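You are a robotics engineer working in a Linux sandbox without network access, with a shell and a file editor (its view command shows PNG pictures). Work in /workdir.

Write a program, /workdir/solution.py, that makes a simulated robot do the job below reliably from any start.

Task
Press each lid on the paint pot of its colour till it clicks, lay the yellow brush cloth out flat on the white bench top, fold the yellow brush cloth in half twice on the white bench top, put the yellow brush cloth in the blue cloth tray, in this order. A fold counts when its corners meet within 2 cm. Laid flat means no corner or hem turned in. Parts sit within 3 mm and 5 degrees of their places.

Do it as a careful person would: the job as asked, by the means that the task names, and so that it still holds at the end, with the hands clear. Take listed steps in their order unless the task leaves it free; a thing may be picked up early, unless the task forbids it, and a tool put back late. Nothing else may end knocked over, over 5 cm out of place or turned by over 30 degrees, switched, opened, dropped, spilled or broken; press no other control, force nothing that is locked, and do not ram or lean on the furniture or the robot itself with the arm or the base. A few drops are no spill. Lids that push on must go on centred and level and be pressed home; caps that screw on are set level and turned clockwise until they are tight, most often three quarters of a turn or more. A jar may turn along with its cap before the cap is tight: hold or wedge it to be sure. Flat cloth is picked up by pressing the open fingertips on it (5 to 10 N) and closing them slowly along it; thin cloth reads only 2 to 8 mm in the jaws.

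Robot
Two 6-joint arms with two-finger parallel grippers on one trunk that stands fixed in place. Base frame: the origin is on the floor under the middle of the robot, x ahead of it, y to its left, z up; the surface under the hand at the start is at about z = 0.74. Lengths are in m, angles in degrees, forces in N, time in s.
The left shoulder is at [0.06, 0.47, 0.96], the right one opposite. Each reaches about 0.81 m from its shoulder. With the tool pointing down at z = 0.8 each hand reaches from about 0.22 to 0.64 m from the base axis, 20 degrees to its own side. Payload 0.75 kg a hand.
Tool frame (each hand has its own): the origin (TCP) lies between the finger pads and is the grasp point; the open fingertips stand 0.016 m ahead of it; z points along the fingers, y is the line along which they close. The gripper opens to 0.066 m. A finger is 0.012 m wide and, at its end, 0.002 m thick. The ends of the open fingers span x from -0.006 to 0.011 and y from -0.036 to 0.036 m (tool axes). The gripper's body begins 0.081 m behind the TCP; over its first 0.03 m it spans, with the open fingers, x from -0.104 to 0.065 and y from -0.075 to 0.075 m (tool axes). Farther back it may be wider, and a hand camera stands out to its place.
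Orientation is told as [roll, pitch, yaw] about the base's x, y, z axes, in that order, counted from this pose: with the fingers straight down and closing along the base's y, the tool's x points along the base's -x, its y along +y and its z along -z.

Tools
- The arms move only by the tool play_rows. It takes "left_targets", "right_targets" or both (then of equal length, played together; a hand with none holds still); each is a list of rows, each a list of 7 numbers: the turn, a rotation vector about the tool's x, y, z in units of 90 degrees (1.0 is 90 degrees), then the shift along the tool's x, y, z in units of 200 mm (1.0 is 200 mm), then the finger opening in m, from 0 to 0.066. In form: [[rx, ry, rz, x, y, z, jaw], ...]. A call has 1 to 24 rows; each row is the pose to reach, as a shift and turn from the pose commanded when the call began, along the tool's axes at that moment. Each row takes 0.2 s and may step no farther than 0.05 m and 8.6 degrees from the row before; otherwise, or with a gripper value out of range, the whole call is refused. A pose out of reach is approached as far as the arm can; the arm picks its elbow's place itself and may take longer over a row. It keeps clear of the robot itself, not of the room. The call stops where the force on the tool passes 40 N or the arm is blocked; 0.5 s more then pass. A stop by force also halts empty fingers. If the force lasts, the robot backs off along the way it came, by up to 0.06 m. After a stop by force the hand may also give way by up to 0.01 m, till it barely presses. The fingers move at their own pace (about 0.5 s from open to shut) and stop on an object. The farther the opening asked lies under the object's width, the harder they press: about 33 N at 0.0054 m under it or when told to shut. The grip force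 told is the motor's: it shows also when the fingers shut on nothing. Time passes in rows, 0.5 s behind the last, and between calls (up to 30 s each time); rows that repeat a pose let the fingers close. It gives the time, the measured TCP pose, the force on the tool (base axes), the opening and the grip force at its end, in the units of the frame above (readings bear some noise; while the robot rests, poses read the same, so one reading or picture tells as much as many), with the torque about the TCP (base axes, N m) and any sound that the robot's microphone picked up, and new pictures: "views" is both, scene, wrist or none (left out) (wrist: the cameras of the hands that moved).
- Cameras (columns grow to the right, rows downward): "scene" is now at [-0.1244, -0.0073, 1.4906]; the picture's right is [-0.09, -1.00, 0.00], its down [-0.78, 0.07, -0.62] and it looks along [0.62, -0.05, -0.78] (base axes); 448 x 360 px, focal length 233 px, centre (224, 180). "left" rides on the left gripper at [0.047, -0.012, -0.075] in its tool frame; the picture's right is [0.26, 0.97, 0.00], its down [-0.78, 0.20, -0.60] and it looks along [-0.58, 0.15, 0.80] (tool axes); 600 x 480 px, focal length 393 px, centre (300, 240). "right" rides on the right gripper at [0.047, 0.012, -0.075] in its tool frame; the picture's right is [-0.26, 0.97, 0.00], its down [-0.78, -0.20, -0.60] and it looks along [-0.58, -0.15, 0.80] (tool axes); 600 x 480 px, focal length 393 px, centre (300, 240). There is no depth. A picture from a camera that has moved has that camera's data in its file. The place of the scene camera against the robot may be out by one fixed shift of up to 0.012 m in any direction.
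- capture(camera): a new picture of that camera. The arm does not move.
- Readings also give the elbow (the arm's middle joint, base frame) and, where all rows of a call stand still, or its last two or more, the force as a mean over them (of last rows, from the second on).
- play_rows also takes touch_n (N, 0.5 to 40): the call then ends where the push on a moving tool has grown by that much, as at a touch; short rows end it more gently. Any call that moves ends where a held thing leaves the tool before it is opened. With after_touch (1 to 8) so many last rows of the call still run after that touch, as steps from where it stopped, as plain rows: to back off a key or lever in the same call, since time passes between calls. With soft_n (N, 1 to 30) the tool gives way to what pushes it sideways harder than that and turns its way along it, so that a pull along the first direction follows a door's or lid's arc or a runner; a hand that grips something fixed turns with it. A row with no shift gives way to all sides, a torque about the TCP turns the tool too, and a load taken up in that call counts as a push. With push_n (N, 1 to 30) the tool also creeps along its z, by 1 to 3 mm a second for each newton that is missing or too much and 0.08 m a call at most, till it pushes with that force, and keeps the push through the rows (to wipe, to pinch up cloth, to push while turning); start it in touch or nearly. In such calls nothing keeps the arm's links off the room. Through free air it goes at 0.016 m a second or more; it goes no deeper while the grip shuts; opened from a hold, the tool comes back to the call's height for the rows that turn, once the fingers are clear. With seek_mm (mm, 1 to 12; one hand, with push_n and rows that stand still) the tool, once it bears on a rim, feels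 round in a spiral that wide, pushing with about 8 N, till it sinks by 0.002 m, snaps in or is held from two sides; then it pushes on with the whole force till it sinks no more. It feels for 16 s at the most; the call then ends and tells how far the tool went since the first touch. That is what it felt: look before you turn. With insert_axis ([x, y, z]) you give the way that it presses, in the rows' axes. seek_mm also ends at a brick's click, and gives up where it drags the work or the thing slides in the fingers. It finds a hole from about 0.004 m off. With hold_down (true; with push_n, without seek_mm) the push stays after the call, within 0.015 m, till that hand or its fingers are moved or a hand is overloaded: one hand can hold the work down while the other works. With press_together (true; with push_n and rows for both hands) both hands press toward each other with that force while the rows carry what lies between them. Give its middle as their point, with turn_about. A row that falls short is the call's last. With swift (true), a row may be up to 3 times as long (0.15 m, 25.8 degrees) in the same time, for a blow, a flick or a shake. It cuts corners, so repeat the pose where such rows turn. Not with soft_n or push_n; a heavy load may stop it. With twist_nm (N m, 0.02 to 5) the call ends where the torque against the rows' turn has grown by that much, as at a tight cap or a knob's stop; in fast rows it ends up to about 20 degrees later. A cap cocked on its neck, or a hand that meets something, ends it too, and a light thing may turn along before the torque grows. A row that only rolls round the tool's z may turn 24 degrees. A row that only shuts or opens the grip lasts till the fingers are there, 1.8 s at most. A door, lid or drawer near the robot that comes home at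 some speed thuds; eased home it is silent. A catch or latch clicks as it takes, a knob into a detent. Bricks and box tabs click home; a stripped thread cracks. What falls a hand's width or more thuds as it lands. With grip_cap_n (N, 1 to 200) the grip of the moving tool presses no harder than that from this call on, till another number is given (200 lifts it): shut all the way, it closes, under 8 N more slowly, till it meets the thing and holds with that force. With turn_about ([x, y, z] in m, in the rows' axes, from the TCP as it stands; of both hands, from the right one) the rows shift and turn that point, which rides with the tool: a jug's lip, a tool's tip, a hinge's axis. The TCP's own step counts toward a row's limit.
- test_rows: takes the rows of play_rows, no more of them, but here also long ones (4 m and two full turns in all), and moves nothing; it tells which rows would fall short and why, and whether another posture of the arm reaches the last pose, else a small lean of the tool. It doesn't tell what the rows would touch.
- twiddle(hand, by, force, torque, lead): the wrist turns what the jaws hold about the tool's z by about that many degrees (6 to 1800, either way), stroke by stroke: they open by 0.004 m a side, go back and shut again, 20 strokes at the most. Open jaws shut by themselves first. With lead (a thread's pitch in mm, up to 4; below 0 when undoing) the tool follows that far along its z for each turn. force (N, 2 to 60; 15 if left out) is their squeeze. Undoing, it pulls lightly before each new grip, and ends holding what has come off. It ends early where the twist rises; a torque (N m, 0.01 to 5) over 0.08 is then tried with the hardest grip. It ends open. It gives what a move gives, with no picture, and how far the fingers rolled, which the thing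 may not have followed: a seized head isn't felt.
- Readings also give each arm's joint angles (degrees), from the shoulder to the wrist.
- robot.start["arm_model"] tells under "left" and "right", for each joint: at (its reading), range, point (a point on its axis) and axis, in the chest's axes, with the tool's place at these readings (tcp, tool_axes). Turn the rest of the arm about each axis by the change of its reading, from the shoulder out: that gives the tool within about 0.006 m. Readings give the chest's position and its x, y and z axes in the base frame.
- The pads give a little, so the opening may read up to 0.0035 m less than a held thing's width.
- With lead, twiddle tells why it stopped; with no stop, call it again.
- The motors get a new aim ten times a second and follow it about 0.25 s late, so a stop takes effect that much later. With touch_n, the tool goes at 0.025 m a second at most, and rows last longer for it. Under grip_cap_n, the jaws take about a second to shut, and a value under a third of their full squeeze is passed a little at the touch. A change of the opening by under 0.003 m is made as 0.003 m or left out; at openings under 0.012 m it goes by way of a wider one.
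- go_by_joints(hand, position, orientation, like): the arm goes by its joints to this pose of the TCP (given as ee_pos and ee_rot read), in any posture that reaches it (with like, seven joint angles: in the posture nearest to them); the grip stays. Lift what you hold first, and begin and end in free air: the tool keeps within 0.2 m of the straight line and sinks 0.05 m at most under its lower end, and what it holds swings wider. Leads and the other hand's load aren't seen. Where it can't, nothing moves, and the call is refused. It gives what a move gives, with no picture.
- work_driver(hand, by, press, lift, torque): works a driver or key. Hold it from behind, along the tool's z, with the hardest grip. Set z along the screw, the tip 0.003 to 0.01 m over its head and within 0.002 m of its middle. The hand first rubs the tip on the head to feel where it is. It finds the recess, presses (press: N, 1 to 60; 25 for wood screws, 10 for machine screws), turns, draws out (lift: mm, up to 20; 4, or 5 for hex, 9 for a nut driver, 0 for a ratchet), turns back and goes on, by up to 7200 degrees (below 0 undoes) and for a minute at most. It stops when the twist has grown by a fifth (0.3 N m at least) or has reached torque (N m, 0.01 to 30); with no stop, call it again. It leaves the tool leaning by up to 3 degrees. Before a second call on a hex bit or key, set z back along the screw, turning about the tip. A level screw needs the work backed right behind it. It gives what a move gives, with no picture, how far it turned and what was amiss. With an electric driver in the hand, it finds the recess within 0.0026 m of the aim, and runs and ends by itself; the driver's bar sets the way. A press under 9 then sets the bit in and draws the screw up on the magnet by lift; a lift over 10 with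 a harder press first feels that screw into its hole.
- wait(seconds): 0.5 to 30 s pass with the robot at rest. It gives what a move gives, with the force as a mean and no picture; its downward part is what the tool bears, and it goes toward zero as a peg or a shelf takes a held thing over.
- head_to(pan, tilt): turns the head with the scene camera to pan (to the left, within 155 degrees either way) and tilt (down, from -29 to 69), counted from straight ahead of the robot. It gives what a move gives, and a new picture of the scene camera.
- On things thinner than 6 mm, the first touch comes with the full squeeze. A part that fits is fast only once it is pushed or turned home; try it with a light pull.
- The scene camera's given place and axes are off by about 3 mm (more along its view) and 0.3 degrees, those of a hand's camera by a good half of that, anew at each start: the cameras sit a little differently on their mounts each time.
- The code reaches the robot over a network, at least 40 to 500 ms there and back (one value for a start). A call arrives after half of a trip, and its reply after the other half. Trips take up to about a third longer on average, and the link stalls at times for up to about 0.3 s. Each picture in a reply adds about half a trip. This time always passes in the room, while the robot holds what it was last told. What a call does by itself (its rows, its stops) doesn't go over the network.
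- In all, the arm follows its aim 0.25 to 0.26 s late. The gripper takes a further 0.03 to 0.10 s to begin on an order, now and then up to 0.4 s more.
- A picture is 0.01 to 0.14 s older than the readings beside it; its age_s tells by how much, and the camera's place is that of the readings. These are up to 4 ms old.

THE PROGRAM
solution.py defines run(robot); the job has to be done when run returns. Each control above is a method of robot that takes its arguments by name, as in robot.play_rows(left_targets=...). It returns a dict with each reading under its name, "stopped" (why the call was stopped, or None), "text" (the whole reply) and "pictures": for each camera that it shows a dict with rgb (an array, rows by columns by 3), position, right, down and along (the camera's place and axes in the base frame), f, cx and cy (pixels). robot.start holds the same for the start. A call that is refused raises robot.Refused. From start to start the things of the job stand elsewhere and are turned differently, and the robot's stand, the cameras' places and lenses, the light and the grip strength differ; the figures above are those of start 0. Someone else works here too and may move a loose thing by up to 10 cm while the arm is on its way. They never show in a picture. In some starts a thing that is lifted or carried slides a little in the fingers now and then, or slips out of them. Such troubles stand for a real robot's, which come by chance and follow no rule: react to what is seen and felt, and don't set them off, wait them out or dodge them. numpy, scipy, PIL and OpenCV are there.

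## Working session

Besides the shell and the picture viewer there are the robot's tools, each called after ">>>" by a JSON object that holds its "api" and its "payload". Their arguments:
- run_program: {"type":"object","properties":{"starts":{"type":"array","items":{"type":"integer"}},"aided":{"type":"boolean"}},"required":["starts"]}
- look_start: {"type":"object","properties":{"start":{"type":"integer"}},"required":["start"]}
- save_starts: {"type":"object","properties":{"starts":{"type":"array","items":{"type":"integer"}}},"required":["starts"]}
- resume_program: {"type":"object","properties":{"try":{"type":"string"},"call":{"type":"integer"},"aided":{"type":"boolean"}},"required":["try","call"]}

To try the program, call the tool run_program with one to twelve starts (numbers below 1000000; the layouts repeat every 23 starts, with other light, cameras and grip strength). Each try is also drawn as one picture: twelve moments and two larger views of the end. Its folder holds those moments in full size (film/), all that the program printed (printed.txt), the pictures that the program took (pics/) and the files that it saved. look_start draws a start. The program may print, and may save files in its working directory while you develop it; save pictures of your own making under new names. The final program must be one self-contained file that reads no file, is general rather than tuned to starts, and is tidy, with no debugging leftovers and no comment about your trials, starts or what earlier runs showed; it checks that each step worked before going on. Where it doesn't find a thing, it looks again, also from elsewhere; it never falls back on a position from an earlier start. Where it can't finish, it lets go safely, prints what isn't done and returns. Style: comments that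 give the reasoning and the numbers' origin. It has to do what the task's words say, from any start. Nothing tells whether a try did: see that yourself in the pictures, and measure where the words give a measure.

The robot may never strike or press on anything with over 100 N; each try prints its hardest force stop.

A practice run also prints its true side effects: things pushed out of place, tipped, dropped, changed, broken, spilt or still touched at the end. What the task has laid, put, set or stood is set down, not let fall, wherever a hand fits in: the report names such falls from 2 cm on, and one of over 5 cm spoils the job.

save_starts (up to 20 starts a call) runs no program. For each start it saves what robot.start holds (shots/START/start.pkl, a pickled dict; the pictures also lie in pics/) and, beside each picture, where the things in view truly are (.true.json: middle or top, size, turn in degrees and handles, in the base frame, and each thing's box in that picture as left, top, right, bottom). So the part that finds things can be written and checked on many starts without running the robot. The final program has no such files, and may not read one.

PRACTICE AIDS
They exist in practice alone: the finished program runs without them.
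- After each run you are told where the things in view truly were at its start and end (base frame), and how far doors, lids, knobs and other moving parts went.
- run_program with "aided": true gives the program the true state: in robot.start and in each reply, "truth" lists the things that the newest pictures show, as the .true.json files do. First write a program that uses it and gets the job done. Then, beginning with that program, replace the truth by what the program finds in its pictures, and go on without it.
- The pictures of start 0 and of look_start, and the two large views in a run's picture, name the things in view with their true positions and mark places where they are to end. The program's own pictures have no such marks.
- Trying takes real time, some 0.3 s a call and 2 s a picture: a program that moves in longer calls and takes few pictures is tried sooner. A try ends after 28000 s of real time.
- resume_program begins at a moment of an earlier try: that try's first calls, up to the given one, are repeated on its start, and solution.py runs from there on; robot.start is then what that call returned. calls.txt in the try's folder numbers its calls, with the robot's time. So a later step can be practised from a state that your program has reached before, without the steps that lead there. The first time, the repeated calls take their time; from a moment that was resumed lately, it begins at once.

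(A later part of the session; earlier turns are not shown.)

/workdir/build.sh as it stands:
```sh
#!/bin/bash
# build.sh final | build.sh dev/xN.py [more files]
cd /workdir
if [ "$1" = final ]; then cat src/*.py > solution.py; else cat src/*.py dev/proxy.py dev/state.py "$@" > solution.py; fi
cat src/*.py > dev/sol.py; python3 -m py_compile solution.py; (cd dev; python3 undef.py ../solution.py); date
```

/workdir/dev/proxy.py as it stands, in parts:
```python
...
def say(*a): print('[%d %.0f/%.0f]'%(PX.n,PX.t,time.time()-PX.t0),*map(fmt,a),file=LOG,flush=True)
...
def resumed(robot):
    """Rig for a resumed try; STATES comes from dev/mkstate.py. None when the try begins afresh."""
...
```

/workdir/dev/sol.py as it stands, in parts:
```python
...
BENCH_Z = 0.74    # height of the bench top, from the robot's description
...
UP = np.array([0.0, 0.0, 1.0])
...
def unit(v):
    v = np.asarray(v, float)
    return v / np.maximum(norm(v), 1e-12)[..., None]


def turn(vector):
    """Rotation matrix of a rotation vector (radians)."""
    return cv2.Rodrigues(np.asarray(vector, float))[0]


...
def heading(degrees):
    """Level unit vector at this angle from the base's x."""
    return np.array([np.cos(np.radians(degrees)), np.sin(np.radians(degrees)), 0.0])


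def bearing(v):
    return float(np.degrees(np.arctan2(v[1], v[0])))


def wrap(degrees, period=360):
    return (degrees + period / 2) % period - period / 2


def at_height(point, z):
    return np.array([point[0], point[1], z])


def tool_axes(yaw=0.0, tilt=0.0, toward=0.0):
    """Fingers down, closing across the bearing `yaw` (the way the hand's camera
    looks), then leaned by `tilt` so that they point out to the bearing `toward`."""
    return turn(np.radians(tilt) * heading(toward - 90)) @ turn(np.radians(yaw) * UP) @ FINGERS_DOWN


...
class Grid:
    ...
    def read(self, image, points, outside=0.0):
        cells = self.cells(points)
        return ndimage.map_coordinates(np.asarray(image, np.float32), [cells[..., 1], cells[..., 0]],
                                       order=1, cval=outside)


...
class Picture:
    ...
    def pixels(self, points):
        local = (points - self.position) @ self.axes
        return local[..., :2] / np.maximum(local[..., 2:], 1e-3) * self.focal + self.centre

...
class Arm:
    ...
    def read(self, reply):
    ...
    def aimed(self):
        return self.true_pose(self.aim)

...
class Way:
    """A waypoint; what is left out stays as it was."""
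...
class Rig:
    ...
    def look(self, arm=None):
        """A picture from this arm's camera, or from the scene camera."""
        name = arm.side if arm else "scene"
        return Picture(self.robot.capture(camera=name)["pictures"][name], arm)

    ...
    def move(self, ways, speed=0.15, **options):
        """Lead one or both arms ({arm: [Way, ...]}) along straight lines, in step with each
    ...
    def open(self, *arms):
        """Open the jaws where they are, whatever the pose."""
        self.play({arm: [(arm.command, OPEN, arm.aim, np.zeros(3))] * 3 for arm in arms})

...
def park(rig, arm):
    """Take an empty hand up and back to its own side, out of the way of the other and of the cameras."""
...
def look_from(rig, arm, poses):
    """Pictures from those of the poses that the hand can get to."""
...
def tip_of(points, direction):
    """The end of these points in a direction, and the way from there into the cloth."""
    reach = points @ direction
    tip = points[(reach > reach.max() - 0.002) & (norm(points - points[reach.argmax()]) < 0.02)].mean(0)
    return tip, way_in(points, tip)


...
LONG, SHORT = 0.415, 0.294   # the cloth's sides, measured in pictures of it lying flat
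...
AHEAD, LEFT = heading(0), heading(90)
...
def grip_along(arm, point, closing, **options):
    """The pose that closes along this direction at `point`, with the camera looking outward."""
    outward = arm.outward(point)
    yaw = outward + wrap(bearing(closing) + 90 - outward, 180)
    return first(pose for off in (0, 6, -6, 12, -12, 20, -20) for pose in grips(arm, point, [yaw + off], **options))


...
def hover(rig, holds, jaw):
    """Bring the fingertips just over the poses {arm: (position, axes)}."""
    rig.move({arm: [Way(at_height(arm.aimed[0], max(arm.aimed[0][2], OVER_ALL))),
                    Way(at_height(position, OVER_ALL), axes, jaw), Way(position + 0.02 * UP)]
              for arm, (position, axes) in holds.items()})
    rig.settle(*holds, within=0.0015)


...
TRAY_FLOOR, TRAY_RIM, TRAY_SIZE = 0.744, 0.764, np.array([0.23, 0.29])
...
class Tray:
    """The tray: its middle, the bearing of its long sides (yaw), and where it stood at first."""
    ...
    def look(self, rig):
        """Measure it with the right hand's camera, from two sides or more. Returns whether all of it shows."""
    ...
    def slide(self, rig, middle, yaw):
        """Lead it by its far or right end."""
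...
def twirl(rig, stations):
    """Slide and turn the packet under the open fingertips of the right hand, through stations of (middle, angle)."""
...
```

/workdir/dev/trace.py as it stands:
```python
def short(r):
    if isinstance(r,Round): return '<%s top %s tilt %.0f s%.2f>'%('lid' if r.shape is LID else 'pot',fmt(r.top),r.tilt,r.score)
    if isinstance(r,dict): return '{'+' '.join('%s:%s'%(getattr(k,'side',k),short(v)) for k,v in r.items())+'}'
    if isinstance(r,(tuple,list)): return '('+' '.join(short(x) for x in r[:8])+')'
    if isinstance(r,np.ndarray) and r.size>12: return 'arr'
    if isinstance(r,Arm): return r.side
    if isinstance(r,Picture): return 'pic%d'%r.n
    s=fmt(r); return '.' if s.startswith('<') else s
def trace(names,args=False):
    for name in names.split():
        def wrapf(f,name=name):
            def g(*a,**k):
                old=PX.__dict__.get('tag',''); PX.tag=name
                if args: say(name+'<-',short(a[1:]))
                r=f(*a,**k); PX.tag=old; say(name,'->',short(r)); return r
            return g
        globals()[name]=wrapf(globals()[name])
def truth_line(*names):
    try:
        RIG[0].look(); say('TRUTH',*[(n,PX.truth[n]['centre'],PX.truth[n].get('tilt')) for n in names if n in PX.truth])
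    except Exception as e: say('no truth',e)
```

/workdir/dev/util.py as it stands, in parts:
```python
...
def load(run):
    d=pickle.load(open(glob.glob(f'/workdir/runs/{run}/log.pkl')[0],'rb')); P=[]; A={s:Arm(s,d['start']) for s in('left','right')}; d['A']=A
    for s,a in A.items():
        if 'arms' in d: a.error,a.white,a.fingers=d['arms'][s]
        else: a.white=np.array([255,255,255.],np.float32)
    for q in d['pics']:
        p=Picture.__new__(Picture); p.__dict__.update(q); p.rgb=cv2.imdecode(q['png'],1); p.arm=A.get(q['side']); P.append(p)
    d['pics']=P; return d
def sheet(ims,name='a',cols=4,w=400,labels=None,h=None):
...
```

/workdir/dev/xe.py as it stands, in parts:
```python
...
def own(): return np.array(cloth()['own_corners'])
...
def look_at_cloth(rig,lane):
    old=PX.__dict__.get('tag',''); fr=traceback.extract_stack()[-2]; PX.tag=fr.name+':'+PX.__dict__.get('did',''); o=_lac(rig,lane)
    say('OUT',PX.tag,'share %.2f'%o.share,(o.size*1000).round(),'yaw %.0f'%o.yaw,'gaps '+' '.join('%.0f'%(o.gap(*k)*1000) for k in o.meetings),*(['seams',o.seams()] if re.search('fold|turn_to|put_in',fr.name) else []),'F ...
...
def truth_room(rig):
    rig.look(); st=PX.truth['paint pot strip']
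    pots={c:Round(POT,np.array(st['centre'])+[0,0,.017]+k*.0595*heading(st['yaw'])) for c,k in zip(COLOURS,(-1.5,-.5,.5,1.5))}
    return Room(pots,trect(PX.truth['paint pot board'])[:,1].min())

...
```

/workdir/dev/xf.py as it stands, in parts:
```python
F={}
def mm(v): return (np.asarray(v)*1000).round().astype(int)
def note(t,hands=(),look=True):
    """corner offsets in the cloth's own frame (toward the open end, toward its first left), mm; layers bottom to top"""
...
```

```bash
cd /workdir && cat > dev/x35.py <<'EOF'
trace('')
def again(rig):
    room=truth_room(rig); o=look_at_cloth(rig,room.lane); t=PX.truth['cloth tray']
    room.tray=Tray.__new__(Tray); room.tray.middle=np.array(t['top']); room.tray.yaw=wrap(t['yaw']-90+30,180)-30; room.tray.home=room.tray.middle,room.tray.yaw
    F.update(I=list(np.argsort(own()[:,2]+[.02,.002,.001,0])),stage=2); return room,o
def frame(o):
    """long axis from K toward the first fold, and the way from fold 2 to the open side"""
    k=own().mean(0)-o.middle; ax=[heading(o.yaw),heading(o.yaw+90)]; i=int(np.argmax(o.size)); lg,sh=ax[i],ax[1-i]
    lg=-lg*np.sign(k@lg); sh=sh*np.sign(k@sh); F['rot']=bearing(lg)+90; return lg,sh
def plow(rig,arm,point,inward):
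    pin,step,force=T['pin'],T['th'],T['force']; opening=pin+T.get('out',.012); o0=own()
    position,axes=grip_along(arm,point+(pin-opening/2)*inward,inward); pivot=np.cross(inward,UP)
    pose=lambda jaw,shut:(position+step/2*UP+shut*opening/2*inward,turn(step/max(jaw,T['narrow'])*pivot)@axes)
    hover(rig,{arm:pose(opening,0)},opening); PX.tag='hover'; rig.look(arm)
    rig.move({arm:[Way(pose(opening,0)[0]),Way(push=-force*UP)]},speed=.04)
    count=int(round(opening/.006))
    ways=[Way(*pose(opening*(1-(k+1)/count),min(1,(k+1)/count)),opening*(1-k/count),-force*UP) for k in range(count+1)]
    with suppress(Setback):
        rig.move({arm:ways[:4]}); PX.tag='third'; rig.look(arm)
        rig.move({arm:ways[4:7]}); PX.tag='twothirds'; rig.look(arm)
        rig.move({arm:ways[7:]})
    rig.move({arm:[Way(jaw=0.0,push=0*UP),Way(arm.aimed[0]+.008*UP)]},speed=.05); PX.tag=''
    note('pinched',[arm]); say('   w %.1f moved'%(arm.width*1000),*[mm(v)[:2] for v in (own()-o0)[F['I']]]); return axes
def main(robot):
    rig=resumed(robot); room,o=again(rig); tray=room.tray; arm=rig.right; lg,sh=frame(o); note('begin',look=False); say(T)
    park(rig,rig.left); tray.slide(rig,np.array([.42,-.49,BENCH_Z]),40); rig.look(); t=PX.truth['cloth tray']; tray.middle=np.array(t['top']); tray.yaw=wrap(t['yaw']-90+30,180)-30; say('tray',tray.middle,tray.yaw)
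    L=-heading(tray.yaw); S=np.cross(UP,L); way=unit(LONG*L+SHORT*S); entry=tray.middle-TRAY_SIZE[1]/2*L-TRAY_SIZE[0]/2*S
    goal=entry-(.127+.03)*way; turnby=wrap(bearing(L)-bearing(lg))
    twirl(rig,list(zip(np.linspace(o.middle,goal,5),np.linspace(-turnby/2,turnby/2,5)))); o=look_at_cloth(rig,-.13); lg,sh=frame(o); note('twirled',look=False); park(rig,rig.left)
    c=o.middle+max(o.size)/2*lg-min(o.size)/2*sh; inward=unit(o.middle-c); tip=tip_of(o.points,-inward)[0]; say('C',c,'tip',tip)
    if T.get('mode','C')=='C': axes=plow(rig,arm,c+((tip-c)@inward)*inward,inward)
    else: axes=plow(rig,arm,c+T['aside']*sh,-lg)
    if arm.width<T.get('least',.001): return
    side=np.cross(UP,way); h=TRAY_RIM+T['h']; ax=turn(np.radians(T['tilt'])*side)@axes; s=arm.aimed[0]
    end=tray.middle+(.127-T['less'])*way; say('to rim',mm((entry-s)@way))
    rig.move({arm:[Way(at_height(s+.02*way,h),ax),Way(at_height(entry+.03*way,h))]},speed=.06); note('hung',[arm])
    rig.move({arm:[Way(at_height(entry+.08*way,TRAY_RIM+T['h2'])),Way(at_height(entry+.15*way,TRAY_RIM+T['h2']))]},speed=.06); note('tow1')
    rig.move({arm:[Way(at_height(end-.04*way,TRAY_RIM)),Way(at_height(end,TRAY_FLOOR+.012))]},speed=.06); note('tow2'); say(round(arm.width*1000,1),'tray',PX.truth['cloth tray']['top'])
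    rig.move({arm:[Way(arm.aimed[0]+.008*way,jaw=.03),Way(arm.aimed[0]+.008*way+.06*UP)]},speed=.04); note('opened')
    PX.tag='final'; look_from(rig,arm,[(at_height(tray.middle-.15*AHEAD,1.0),tool_axes(0,-10,0))])
EOF
cat > dev/T.py <<'EOF'

T=dict(pin=.05,th=.004,narrow=.02,force=16,h=.022,h2=.012,tilt=30,less=0.03)
EOF
cat > dev/v20.py <<'EOF'
from util import *
import sys
ims=[];lab=[]
for r in sys.argv[1:]:
  d=load(r)
  for p in d['pics']:
        if (p.side,p.tag) in(('right','hover'),('right','third'),('right','twothirds'),('right','pinched'),('scene','hung'),('scene','tow1'),('scene','tow2'),('right','final')):
            if p.side=='scene':
                u,v=p.pixels(np.array(p.truth['yellow brush cloth']['centre'])).astype(int); im=np.pad(p.rgb,((99,99),(99,99),(0,0)))[v+99-48:v+99+48,u+99-60:u+99+60]
            else: im=p.rgb
            ims.append(cv2.resize(im,(400,320),interpolation=cv2.INTER_CUBIC)); lab.append('%s %d %s'%(r[:3],p.n,p.tag))
sheet(ims,'a',4,400,lab)
EOF
./build.sh dev/trace.py dev/cache.py dev/xe.py dev/xf.py dev/x35.py dev/T.py
```

```text
unused: ['JOB', 'builtins', 'layout', 'os', 'quick_calibrate', 'tag', 'truth_line']
long lines: [316, 879, 2123, 2128, 2151, 2164, 2173, 2187, 2192, 2249, 2262, 2265, 2271, 2278, 2279, 2280, 2287, 2315, 2317, 2337, 2361, 2364, 2365, 2372, 2396, 2405, 2415, 2425, 2428, 2431, 2437, 2455, 2459, 2480, 2481, 2482, 2484, 2485, 2492, 2493]
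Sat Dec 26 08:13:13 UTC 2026
```

>>> {"api": "resume_program", "payload": {"try": "045_start0", "call": 225, "aided": true}}

```text
start 0: the program ran to its end; ended at 536 s after 53 calls; force stops 0; side effects: cloth tray was pushed out of place; picture: runs/055_start0/film.png
truly, at the start (base frame, m): paint pot strip middle [0.441, 0.382, 0.765], turned -73.0 degrees; blue pot lid middle [0.354, 0.2, 0.754], turned 95.0 degrees; green pot lid middle [0.365, 0.109, 0.754], turned -119.0 degrees; red pot lid middle [0.316, 0.373, 0.751], turned 53.0 degrees; black pot lid middle [0.347, 0.267, 0.754], turned 95.0 degrees; yellow brush cloth middle [0.495, -0.048, 0.763], its own corners [[0.417, -0.129, 0.741], [0.49, -0.067, 0.741], [0.587, 0.026, 0.747], [0.415, -0.086, 0.757]], 22% lying open; white bench top top [0.6, -0.23, 0.74], turned -90.0 degrees; cloth tray top [0.457, -0.447, 0.744], turned -116.0 degrees; paint pot board middle [0.395, 0.238, 0.744], turned -85.0 degrees
truly, at the end (base frame, m): paint pot strip middle [0.441, 0.382, 0.765], turned -73.0 degrees; blue pot lid middle [0.354, 0.2, 0.754], turned 95.0 degrees; green pot lid middle [0.365, 0.109, 0.754], turned -119.0 degrees; red pot lid middle [0.316, 0.373, 0.751], turned 53.0 degrees; black pot lid middle [0.347, 0.267, 0.754], turned 95.0 degrees; yellow brush cloth middle [0.402, -0.498, 0.747], its own corners [[0.44, -0.395, 0.757], [0.443, -0.382, 0.748], [0.442, -0.382, 0.747], [0.443, -0.386, 0.745]], 27% lying open; white bench top top [0.6, -0.23, 0.74], turned -90.0 degrees; cloth tray top [0.408, -0.484, 0.744], turned -51.0 degrees; blue cloth tray middle [0.408, -0.484, 0.752], turned -51.0 degrees; paint pot board middle [0.395, 0.238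, 0.744], turned -85.0 degrees
```

```bash
cd /workdir; cut -c1-200 runs/055_start0/log.txt | tail -22; cd dev && python3 v20.py 055_start0
```

```text
[226 439/1] resumed 045_start0 225
[234 446/7] OUT again: share 0.26 [159. 208.] yaw -24 gaps 18 0 16 6  open 0.27 d [13.  7.  6. 17. 13. 13.] top 0.76
[234 446/7] F2 begin [-1 13] [-2  6] [ 4 11] z [ 1  2  3 14] max 13/17 at [ 521 -132] open 0.27 top 0.76
[234 446/7] {'pin': 0.05, 'th': 0.004, 'narrow': 0.02, 'force': 16, 'h': 0.022, 'h2': 0.012, 'tilt': 30, 'less': 0.03}
[235 449/9] SLIDE from [ 0.443 -0.474] -25 to [ 0.42 -0.49] 40
[241 464/29] tray [ 0.408 -0.484  0.744] 39
[252 486/55] OUT main: share 0.25 [207. 148.] yaw 34 gaps 7 13 8 4  open 0.27 d [14.  7.  7. 19. 14. 14.] top 0.759
[252 486/55] F2 twirled [-3 14] [-3  7] [ 4 13] z [ 1  2  3 14] max 14/19 at [519 -42] open 0.27 top 0.759
[253 490/56] C [ 0.4466 -0.2704  0.74  ] tip [ 0.4491 -0.2586  0.74  ]
[265 514/118] F2 pinched [-3 13] [-2  5] [ 4 13] z [ 1  2  3 14] max 14/19 at [507 -43] open 0.24 top 0.775
[265 514/118]    w 3.5 moved [-12  -1] [-13  -1] [-13  -2] [-12  -1]
[265 514/118] to rim 93
[268 518/135] F2 hung [-2 11] [-2  5] [6 6] z [ 1  2  3 14] max 11/16 at [ 485 -156] open 0.24 top 0.808
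[270 522/151] F2 tow1 [-2  5] [-3  3] [ 5 -2] z [ 1  1  1 15] max 9/17 at [ 456 -264] open 0.24 top 0.799
[272 526/167] F2 tow2 [-3  2] [-3  1] [ 7 -8] z [ 5  8  7 17] max 14/17 at [ 443 -386] open 0.25 top 0.778
[272 526/167] 3.5 tray [0.408, -0.484, 0.744]
[274 531/179] F2 opened [-3  2] [-4  1] [ 6 -8] z [ 5  8  7 17] max 13/17 at [ 443 -386] open 0.27 top 0.766
[278 536/183] end, MB 140
```

View /workdir/dev/a.png

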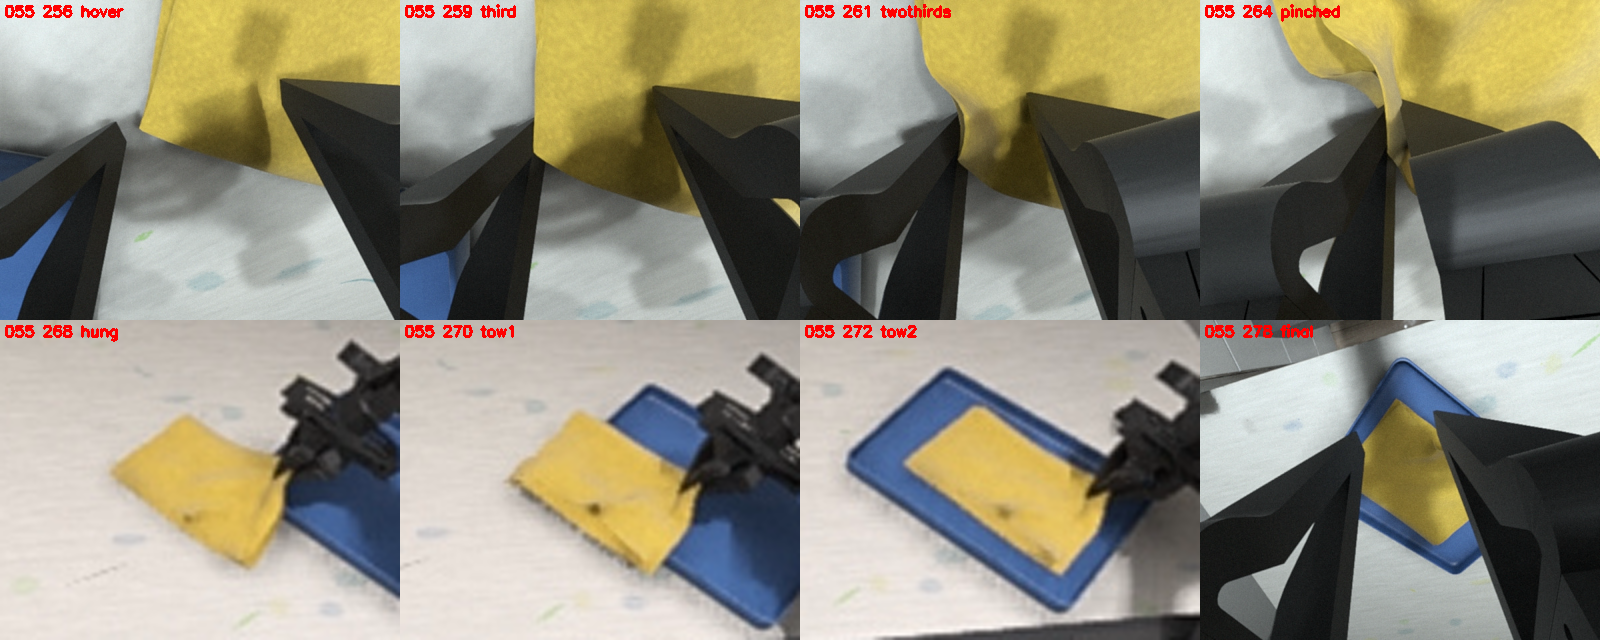

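```bash
cd /workdir && for s in 0 1 2 5 6 9 11 12 14 15 16 22; do echo "== $s"; grep -E "F2 (turn_to|put_in|pinched)|PINCH take_edge|moved" runs/053_start$s/log.txt | grep -A4 "F2 turn_to" | cut -c1-130 | grep -v "^--" | sed 's/ open 0.*//' | awk '{ $1="";$2=""; printf "%s |", $0; if ($0 ~ /put_in/) print "" }'; echo; done 2>&1 | cut -c1-330
```

```text
== 0
  F2 turn_to_tray [3 3] [-6 21] [-13 16] z [ 1 3 13 18] max 22/27 at [365 -49] |  PINCH take_edge [8.9] |  moved [2 8] [3 8] [2 8] [3 6] |  F2 put_in_tray [ 35 -24] [ 16 -72] [-69 -27] z [38 39 20 5] max 104/109 at [ 310 -299] |
  PINCH take_edge [2.4, 1.9] |  F2 turn_to_tray [-2 1] [-1 3] [ 1 -6] z [ 1 3 5 17] max 9/17 at [347 -50] |  PINCH take_edge [3.8] |  moved [18 10] [18 11] [18 9] [17 2] |
== 1
  F2 turn_to_tray [1 8] [-1 4] [-2 -2] z [ 1 3 13 11] max 10/13 at [359 -57] |  PINCH take_edge [3.7] |  moved [-1 2] [-1 2] [-2 2] [-2 -3] |  F2 put_in_tray [-2 7] [-6 8] [-16 4] z [ 5 6 14 12] max 16/18 at [ 382 -331] |
  PINCH take_edge [2.8, 3] |  F2 turn_to_tray [-2 5] [-3 8] [-5 -6] z [ 2 3 7 18] max 14/19 at [357 -52] |  PINCH take_edge [3.7] |  moved [-2 5] [-3 6] [-2 6] [-6 2] |  F2 put_in_tray [-3 8] [-5 10] [-14 1] z [ 7 7 14 22] max 15/21 at [ 391 -329] |

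== 2
  F2 turn_to_tray [5 2] [-4 40] [-2 32] z [1 3 1 3] max 40/40 at [381 -46] |  PINCH take_edge [8] |  moved [-8 5] [-8 5] [-8 3] [-13 -5] |  F2 put_in_tray [0 5] [-7 43] [-23 47] z [5 6 5 8] max 53/53 at [ 363 -345] |
  PINCH take_edge [2, 2.4] |
== 5
  F2 turn_to_tray [2 3] [-1 9] [-7 3] z [ 1 4 5 20] max 9/20 at [356 -52] |  PINCH take_edge [9.6] |  moved [20 19] [21 19] [21 21] [15 11] |  F2 put_in_tray [ 5 -5] [-18 12] [-91 44] z [22 10 17 8] max 108/108 at [ 391 -269] |
  PINCH take_edge [2.6, 2.2] |  F2 turn_to_tray [ 4 -3] [ 0 11] [4 1] z [ 1 5 3 12] max 14/14 at [360 -53] |  PINCH take_edge [3] |  moved [-1 12] [-2 12] [-1 11] [-5 2] |  F2 put_in_tray [ 0 -1] [-17 21] [-29 24] z [ 5 13 5 15] max 38/39 at [ 395 -319] |

== 6
  F2 turn_to_tray [0 1] [-2 9] [-4 -1] z [ 1 2 10 11] max 10/13 at [363 -50] |  PINCH take_edge [3.4] |  moved [4 6] [4 6] [4 6] [ 0 -11] |  F2 put_in_tray [-29 17] [-32 26] [-53 17] z [ 6 5 10 13] max 56/56 at [ 381 -320] |

== 9
  F2 turn_to_tray [-11 11] [1 4] [-5 6] z [1 4 5 6] max 16/16 at [375 -45] |  PINCH take_edge [5.2] |  moved [-5 1] [-5 1] [-5 1] [-4 0] |  F2 put_in_tray [-25 19] [-34 24] [-40 27] z [ 5 10 8 8] max 49/49 at [ 377 -315] |
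  PINCH take_edge [2.3, 2.2] |  F2 turn_to_tray [-3 0] [-6 4] [-4 -4] z [ 1 9 12 11] max 8/13 at [362 -46] |  PINCH take_edge [8.4] |  moved [5 7] [4 7] [3 7] [ 4 -4] |  F2 put_in_tray [-5 2] [-8 8] [-24 2] z [ 5 11 12 13] max 24/25 at [ 358 -343] |

== 11
  F2 turn_to_tray [3 2] [1 4] [ 2 -5] z [ 1 3 3 18] max 9/18 at [353 -51] |  PINCH take_edge [4.4] |  moved [-13 -2] [-13 -3] [-14 -3] [-13 -1] |  F2 put_in_tray [-25 22] [-28 25] [-32 23] z [ 5 5 5 19] max 39/42 at [ 369 -325] |

== 12
  F2 turn_to_tray [ 7 -1] [-5 21] [-3 15] z [1 2 4 6] max 25/25 at [378 -46] |  PINCH take_edge [10.3] |  moved [-4 -3] [-4 -3] [-4 -4] [-3 -4] |  F2 put_in_tray [-7 5] [-57 105] [-57 101] z [44 48 11 15] max 119/124 at [ 446 -301] |
  PINCH take_edge [2.2, 2.2] |  F2 turn_to_tray [3 4] [6 5] [-4 0] z [1 3 4 7] max 11/12 at [365 -48] |  PINCH take_edge [10.1] |  moved [ 7 11] [ 7 12] [ 8 12] [9 5] |  F2 put_in_tray [-4 8] [-47 17] [-110 -9] z [30 28 34 14] max 111/112 at [ 457 -262] |

== 14
  F2 turn_to_tray [ 7 -5] [-17 35] [-4 30] z [1 4 5 1] max 47/47 at [374 -49] |  PINCH take_edge [2.2] |  moved [-12 0] [-12 1] [-13 1] [-12 -5] |  F2 put_in_tray [-7 7] [-12 142] [-39 164] z [34 42 7 9] max 169/171 at [ 459 -302] |
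  PINCH take_edge [2.5, 2.2] |  F2 turn_to_tray [0 5] [-2 7] [1 2] z [ 3 6 14 13] max 7/13 at [357 -47] |  PINCH take_edge [4.2] |  moved [7 7] [7 8] [7 8] [7 7] |  F2 put_in_tray [0 4] [-7 8] [-8 5] z [ 7 9 18 18] max 11/15 at [ 382 -328] |

== 15
  F2 turn_to_tray [5 4] [4 8] [ 4 -1] z [ 1 3 6 13] max 9/13 at [353 -45] |  PINCH take_edge [3.9] |  moved [-17 -7] [-17 -8] [-17 -7] [-18 -6] |  F2 put_in_tray [-16 15] [-19 21] [-22 17] z [ 5 6 8 13] max 28/29 at [ 357 -325] |
  PINCH take_edge [2.1, 2.6] |  F2 turn_to_tray [2 3] [1 9] [2 1] z [1 3 4 7] max 9/10 at [353 -44] |  PINCH take_edge [3.9] |  moved [-10 -6] [-11 -7] [-10 -7] [-10 -7] |  F2 put_in_tray [-8 16] [-18 24] [-29 28] z [ 5 5 18 27] max 40/46 at [ 328 -348] |

== 16
  F2 turn_to_tray [4 2] [-3 4] [ 3 -4] z [ 1 3 13 9] max 10/13 at [367 -51] |  PINCH take_edge [4.2] |  moved [4 5] [3 5] [3 5] [4 5] |  F2 put_in_tray [3 2] [-16 10] [-11 5] z [ 5 7 16 15] max 21/23 at [ 400 -327] |
  PINCH take_edge [2.3, 2.3] |  F2 turn_to_tray [1 7] [4 8] [5 1] z [ 1 3 3 12] max 9/12 at [370 -54] |  PINCH take_edge [3.8] |  moved [-20 -13] [-20 -14] [-21 -14] [-21 -14] |  F2 put_in_tray [-47 52] [-45 56] [-59 63] z [10 5 5 15] max 86/86 at [ 381 -316] |

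== 22
  F2 turn_to_tray [ 7 -4] [13 7] [3 0] z [ 1 1 9 13] max 15/17 at [363 -59] |  PINCH take_edge [9.9] |  moved [ 0 -1] [0 0] [0 1] [ 1 -2] |  F2 put_in_tray [2 1] [ -4 -23] [-75 -36] z [30 29 23 7] max 86/88 at [ 335 -285] |
  PINCH take_edge [2, 1.7] |
```

```bash
cd /workdir/dev && cat v19.py && python3 v19.py 053 0 1 5 9 15 16
```

```text
from util import *
import sys,glob
ims=[];lab=[]
def ortho(p,c,z,H=.17,n=316):
    g=np.linspace(H,-H,n); X,Y=np.meshgrid(c[0]+g,c[1]+g,indexing='ij'); P=np.dstack([X,Y,np.full_like(X,z)])
    im=cv2.remap(p.rgb,p.pixels(P).astype(np.float32),None,cv2.INTER_CUBIC)
    return im
for s in sys.argv[2:]:
    d=load('%s_start%s'%(sys.argv[1],s)); P=d['pics']
    for k in [i for i,p in enumerate(P) if p.tag=='abovetray']:
        p=[p for p in P[:k] if p.tag=='tray' and p.side=='right'][-2]
        c=p.truth['yellow brush cloth']['centre']; ims.append(ortho(p,c,.752)); lab.append('%s %d'%(s,p.n))
sheet(ims,'a',6,316,lab)
```

View /workdir/dev/a.png

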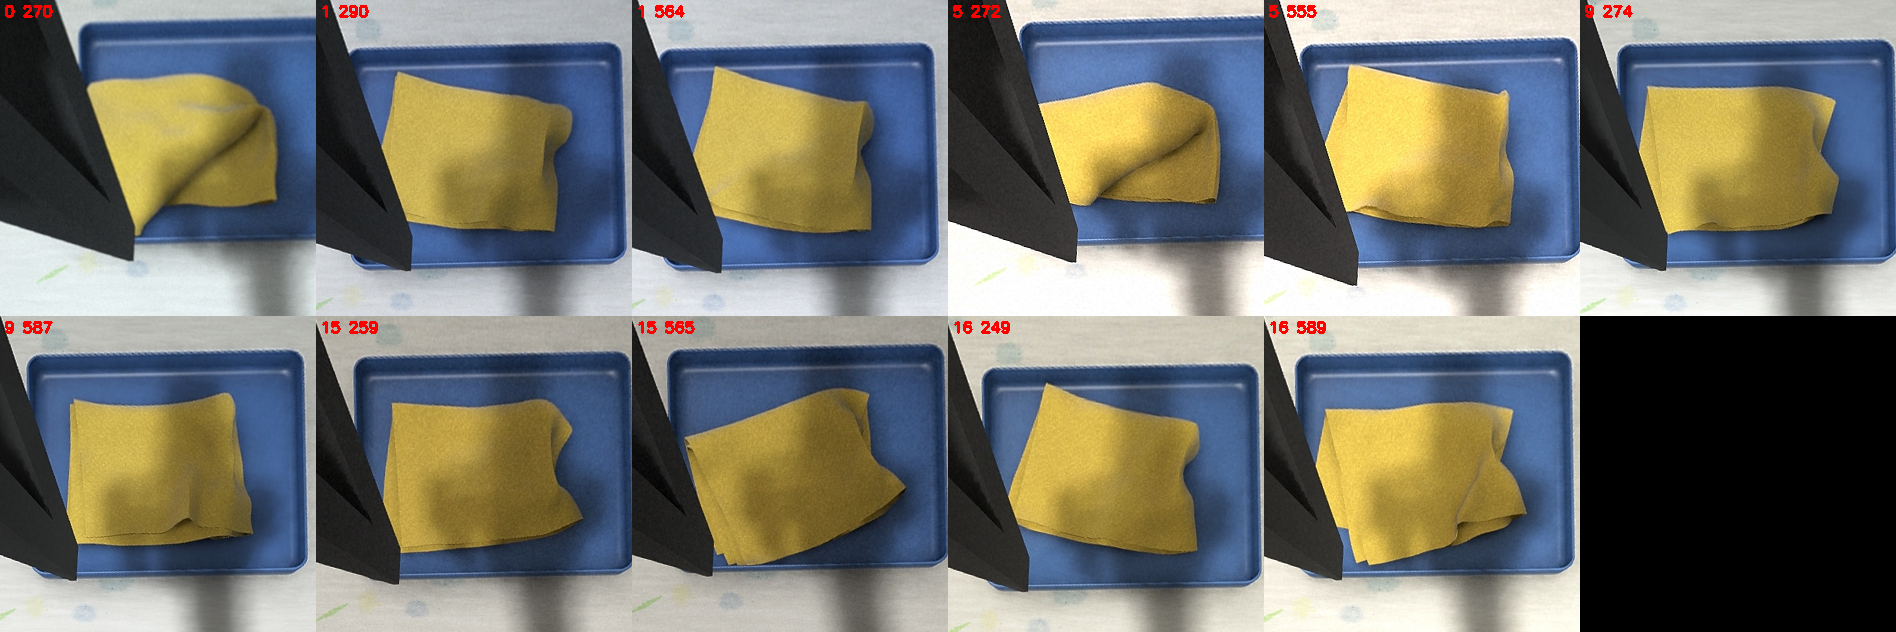

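```bash
cd /workdir && cat dev/mkstate.py; sed -n 1,200p runs/055_start0/calls.txt | sed -n '248,257p' | cut -c1-120; tail -32 runs/055_start0/calls.txt | head -12 | cut -c1-120; grep -n "def resumed" -A16 dev/proxy.py dev/trace.py 2>/dev/null | cut -c1-220; cat build.sh
```

```text
# mkstate.py run:call ... -> dev/state.py
import sys,pickle,zlib,base64
S=[]
for a in sys.argv[1:]:
    run,n=a.split(':'); n=int(n); d=pickle.load(open(f'/workdir/runs/{run}/log.pkl','rb')); n0=d.get('n0',0)
    r=[c[2] for c in d['calls'][:n-n0] if 'left_ee_pos' in c[2]][-1]
    st={k:v for k,v in d['start'].items() if k not in('text','truth')}
    S.append(dict(run=run,n=n,t=r['t'],pos=list(r['left_ee_pos'])+list(r['right_ee_pos']),start=st,arms=d['arms'],state=d.get('states',{}).get(n)))
open('/workdir/dev/state.py','w').write('STATES=%r\n'%base64.b85encode(zlib.compress(pickle.dumps(S))))
247 482.3 s go_by_joints
248 484.9 s go_by_joints
249 486.1 s wait
250 486.4 s capture
251 486.8 s capture
252 487.2 s capture
253 489.7 s go_by_joints
254 495.3 s play_rows
255 496.3 s play_rows
256 496.6 s capture
257 499.7 s play_rows
258 501.7 s play_rows
dev/proxy.py:61:def resumed(robot):
dev/proxy.py-62-    """Rig for a resumed try; STATES comes from dev/mkstate.py. None when the try begins afresh."""
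dev/proxy.py-63-    if robot.start.get('t',1)==0: return None
dev/proxy.py-64-    import base64,zlib
dev/proxy.py-65-    r=robot._r.wait(seconds=.5); S=pickle.loads(zlib.decompress(base64.b85decode(STATES)))
dev/proxy.py-66-    s=min(S,key=lambda s:abs(s['t']-r['t'])+1000*norm(np.array(s['pos'])-np.r_[r['left_ee_pos'],r['right_ee_pos']]))
dev/proxy.py-67-    robot.start=s['start']; robot.n=s['n']+1; robot.n0=s['n']+1; rig=Rig(robot); rig.take(r); robot._note(r)
dev/proxy.py-68-    for a in rig.arms:
dev/proxy.py-69-        a.error,a.white,a.fingers=s['arms'][a.side]
dev/proxy.py-70-        if s['state']: a.aim,a.command,a.jaw,a.push=s['state'][a.side]
dev/proxy.py-71-        else: a.aim=a.q.copy(); rig.swing(a,a.position,a.axes)
dev/proxy.py-72-    say('resumed',s['run'],s['n']); return rig
#!/bin/bash
# build.sh final | build.sh dev/xN.py [more files]
cd /workdir
if [ "$1" = final ]; then cat src/*.py > solution.py; else cat src/*.py dev/proxy.py dev/state.py "$@" > solution.py; fi
cat src/*.py > dev/sol.py; python3 -m py_compile solution.py; (cd dev; python3 undef.py ../solution.py); date
```

```bash
cd /workdir && python3 dev/mkstate.py 045_start0:225 055_start0:253 && cat > dev/x36.py <<'EOF'
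def main(robot):
    rig=resumed(robot); room=truth_room(rig); o=look_at_cloth(rig,-.13); t=PX.truth['cloth tray']; arm=rig.right
    tray=Tray.__new__(Tray); tray.middle=np.array(t['top']); tray.yaw=wrap(t['yaw']-90+30,180)-30
    F.update(I=[3,2,1,0],stage=2); lg,sh=frame(o); note('begin',look=False); say(T); park(rig,rig.left)
    L=-heading(tray.yaw); S=np.cross(UP,L); way=unit(LONG*L+SHORT*S); entry=tray.middle-TRAY_SIZE[1]/2*L-TRAY_SIZE[0]/2*S
    c=o.middle+max(o.size)/2*lg-min(o.size)/2*sh; inward=unit(o.middle-c); tip=tip_of(o.points,-inward)[0]
    if T.get('mode','C')=='C': axes=plow(rig,arm,c+((tip-c)@inward)*inward,inward)
    elif T['mode']=='L': axes=plow(rig,arm,c+T['aside']*sh,-lg)
    else: axes=plow(rig,arm,c-T['aside']*lg,sh)
    if arm.width<T.get('least',.001): return
    side=np.cross(UP,way); s=arm.aimed[0]; off=((s-entry)@side)*side*T.get('keep',0); end=tray.middle+(.127-T['less'])*way+off; entry=entry+off
    ax=turn(np.radians(T['tilt'])*(side if T.get('mode','C')=='C' else np.cross(UP,lg if T['mode']=='L' else -sh)))@axes
    path=[Way(at_height(s+.02*way,TRAY_RIM+T['h']),ax)]+[Way(at_height(entry+d*way,TRAY_RIM+h)) for d,h in T['path']]+[Way(at_height(end,TRAY_FLOOR+.012))]
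    if T.get('steps'):
        for w in path: rig.move({arm:[w]},speed=T['speed']); note('tow')
    else: rig.move({arm:path},speed=T['speed']); note('tow2')
    rig.move({arm:[Way(arm.aimed[0]+.008*way,jaw=.03),Way(arm.aimed[0]+.008*way+.06*UP)]},speed=.04); note('opened')
EOF
python3 - <<'EOF'
import re
s=open('/workdir/dev/x35.py').read()
s=s.replace("""        rig.move({arm:ways[:4]}); PX.tag='third'; rig.look(arm)
        rig.move({arm:ways[4:7]}); PX.tag='twothirds'; rig.look(arm)
        rig.move({arm:ways[7:]})""","        rig.move({arm:ways})").replace("; PX.tag='hover'; rig.look(arm)","")
open('/workdir/dev/x35.py','w').write(s)
EOF
cat > dev/T.py <<'EOF'

T=dict(pin=.05,th=.004,narrow=.02,force=16,h=.022,path=[(.03,.022),(.08,.012),(.15,.012),(.24,0)],tilt=30,less=0.03,speed=.24)
EOF
./build.sh dev/trace.py dev/cache.py dev/xe.py dev/xf.py dev/x35.py dev/x36.py dev/T.py | grep -v "^long"
```

```text
unused: ['JOB', 'builtins', 'layout', 'os', 'quick_calibrate', 'tag', 'truth_line']
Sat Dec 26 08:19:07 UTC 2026
```

>>> {"api": "resume_program", "payload": {"try": "055_start0", "call": 253, "aided": true}}

```text
start 0: the program ran to its end; ended at 533 s after 23 calls; force stops 0; side effects: cloth tray was pushed out of place; picture: runs/056_start0/film.png
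truly, at the start (base frame, m): paint pot strip middle [0.441, 0.382, 0.765], turned -73.0 degrees; blue pot lid middle [0.354, 0.2, 0.754], turned 95.0 degrees; green pot lid middle [0.365, 0.109, 0.754], turned -119.0 degrees; red pot lid middle [0.316, 0.373, 0.751], turned 53.0 degrees; black pot lid middle [0.347, 0.267, 0.754], turned 95.0 degrees; yellow brush cloth middle [0.495, -0.048, 0.763], its own corners [[0.417, -0.129, 0.741], [0.49, -0.067, 0.741], [0.587, 0.026, 0.747], [0.415, -0.086, 0.757]], 22% lying open; white bench top top [0.6, -0.23, 0.74], turned -90.0 degrees; cloth tray top [0.457, -0.447, 0.744], turned -116.0 degrees; paint pot board middle [0.395, 0.238, 0.744], turned -85.0 degrees
truly, at the end (base frame, m): paint pot strip middle [0.441, 0.382, 0.765], turned -73.0 degrees; blue pot lid middle [0.354, 0.2, 0.754], turned 95.0 degrees; green pot lid middle [0.365, 0.109, 0.754], turned -119.0 degrees; red pot lid middle [0.316, 0.373, 0.751], turned 53.0 degrees; black pot lid middle [0.347, 0.267, 0.754], turned 95.0 degrees; yellow brush cloth middle [0.392, -0.504, 0.747], its own corners [[0.421, -0.395, 0.757], [0.42, -0.386, 0.748], [0.421, -0.385, 0.747], [0.424, -0.386, 0.745]], 26% lying open; white bench top top [0.6, -0.23, 0.74], turned -90.0 degrees; cloth tray top [0.408, -0.484, 0.744], turned -51.0 degrees; blue cloth tray middle [0.408, -0.484, 0.752], turned -51.0 degrees; paint pot board middle [0.395, 0.238, 0.744], turned -85.0 degrees
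```

```bash
cd /workdir; cut -c1-200 runs/056_start0/log.txt | tail -22
```

```text
[254 491/1] resumed 055_start0 253
[262 497/9] OUT main: share 0.25 [208. 148.] yaw 34 gaps 8 13 7 4  open 0.27 d [14.  7.  7. 19. 14. 14.] top 0.759
[262 497/9] F2 begin [-3  7] [-3 14] [ 4 13] z [ 1  3  2 14] max 14/19 at [519 -42] open 0.27 top 0.759
[262 497/9] {'pin': 0.05, 'th': 0.004, 'narrow': 0.02, 'force': 16, 'h': 0.022, 'path': [(0.03, 0.022), (0.08, 0.012), (0.15, 0.012), (0.24, 0)], 'tilt': 30, 'less': 0.03, 'speed': 0.24}
[272 524/85] F2 pinched [-2  6] [-3 13] [ 4 14] z [ 1  3  2 13] max 15/19 at [507 -46] open 0.24 top 0.777
[272 524/85]    w 3.5 moved [-12  -4] [-12  -5] [-13  -4] [-11  -3]
[274 529/109] F2 tow2 [-2 -2] [-2 -3] [ 7 -8] z [ 5  7  8 16] max 10/15 at [ 424 -386] open 0.24 top 0.778
[276 533/130] F2 opened [-2 -2] [-2 -3] [ 6 -7] z [ 5  7  8 17] max 10/15 at [ 424 -386] open 0.26 top 0.763
[276 533/130] end, MB 126
```

```bash
cd /workdir && python3 -c "
import json,glob
d=json.load(open(glob.glob('shots/0/pics/*scene*.true.json')[0] if glob.glob('shots/0/pics/*scene*.true.json') else glob.glob('shots/0/*scene*.true.json')[0]))
for t in (d if isinstance(d,list) else d.get('things',d.values())):
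    if 'bench' in str(t): print(t)
"; cat > dev/T.py <<'EOF'

T=dict(pin=.05,th=.004,narrow=.02,force=16,h=.03,path=[(.0,.045),(.08,.065),(.15,.065),(.21,.04),(.25,.012)],tilt=30,less=0.02,speed=.12,steps=1)
EOF
./build.sh dev/trace.py dev/cache.py dev/xe.py dev/xf.py dev/x35.py dev/x36.py dev/T.py | grep -v "^long"
```

```text
{'name': 'white bench top', 'top': [0.6, -0.23, 0.74], 'size': [1.26, 0.779], 'yaw': -90.0}
unused: ['JOB', 'builtins', 'layout', 'os', 'quick_calibrate', 'tag', 'truth_line']
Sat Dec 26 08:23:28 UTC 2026
```

>>> {"api": "resume_program", "payload": {"try": "055_start0", "call": 253, "aided": true}}

```text
start 0: the program ran to its end; ended at 539 s after 34 calls; force stops 0; side effects: cloth tray was pushed out of place; picture: runs/057_start0/film.png
truly, at the start (base frame, m): paint pot strip middle [0.441, 0.382, 0.765], turned -73.0 degrees; blue pot lid middle [0.354, 0.2, 0.754], turned 95.0 degrees; green pot lid middle [0.365, 0.109, 0.754], turned -119.0 degrees; red pot lid middle [0.316, 0.373, 0.751], turned 53.0 degrees; black pot lid middle [0.347, 0.267, 0.754], turned 95.0 degrees; yellow brush cloth middle [0.495, -0.048, 0.763], its own corners [[0.417, -0.129, 0.741], [0.49, -0.067, 0.741], [0.587, 0.026, 0.747], [0.415, -0.086, 0.757]], 22% lying open; white bench top top [0.6, -0.23, 0.74], turned -90.0 degrees; cloth tray top [0.457, -0.447, 0.744], turned -116.0 degrees; paint pot board middle [0.395, 0.238, 0.744], turned -85.0 degrees
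truly, at the end (base frame, m): paint pot strip middle [0.441, 0.382, 0.765], turned -73.0 degrees; blue pot lid middle [0.354, 0.2, 0.754], turned 95.0 degrees; green pot lid middle [0.365, 0.109, 0.754], turned -119.0 degrees; red pot lid middle [0.316, 0.373, 0.751], turned 53.0 degrees; black pot lid middle [0.347, 0.267, 0.754], turned 95.0 degrees; yellow brush cloth middle [0.397, -0.509, 0.748], its own corners [[0.433, -0.402, 0.756], [0.433, -0.392, 0.748], [0.432, -0.392, 0.747], [0.433, -0.395, 0.745]], 26% lying open; white bench top top [0.6, -0.23, 0.74], turned -90.0 degrees; cloth tray top [0.408, -0.484, 0.744], turned -51.0 degrees; blue cloth tray middle [0.408, -0.484, 0.752], turned -51.0 degrees; paint pot board middle [0.395, 0.238, 0.744], turned -85.0 degrees
```

```bash
cd /workdir; cut -c1-200 runs/057_start0/log.txt | tail -10
```

```text
[271 518/71]    w 3.5 moved [-10  -5] [-10  -5] [-10  -5] [-10  -4]
[273 521/82] F2 tow [-2  6] [-3 12] [ 5 11] z [ 1  3  2 14] max 13/18 at [506 -66] open 0.23 top 0.816
[275 523/91] F2 tow [-2  6] [-3 12] [ 5 11] z [ 1  3  2 14] max 13/18 at [ 488 -143] open 0.22 top 0.831
[277 526/104] F2 tow [-2  6] [-2 11] [ 5 10] z [ 1  3  3 13] max 11/16 at [ 467 -225] open 0.2 top 0.852
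[279 528/117] F2 tow [-4  4] [-4  3] [0 2] z [ 7  9 12 23] max 5/16 at [ 457 -280] open 0.22 top 0.852
[281 530/126] F2 tow [-4  1] [-4  1] [ 3 -2] z [ 5  7  8 16] max 8/12 at [ 443 -334] open 0.23 top 0.826
[283 532/136] F2 tow [-3  2] [-3  2] [ 4 -3] z [ 5  7  8 16] max 9/13 at [ 438 -361] open 0.24 top 0.798
[285 534/143] F2 tow [-4  1] [-3  2] [ 5 -3] z [ 5  7  8 16] max 10/13 at [ 433 -396] open 0.25 top 0.778
[287 539/156] F2 opened [-3  1] [-2  2] [ 6 -4] z [ 5  7  8 16] max 10/13 at [ 433 -395] open 0.26 top 0.763
[287 539/156] end, MB 126
```

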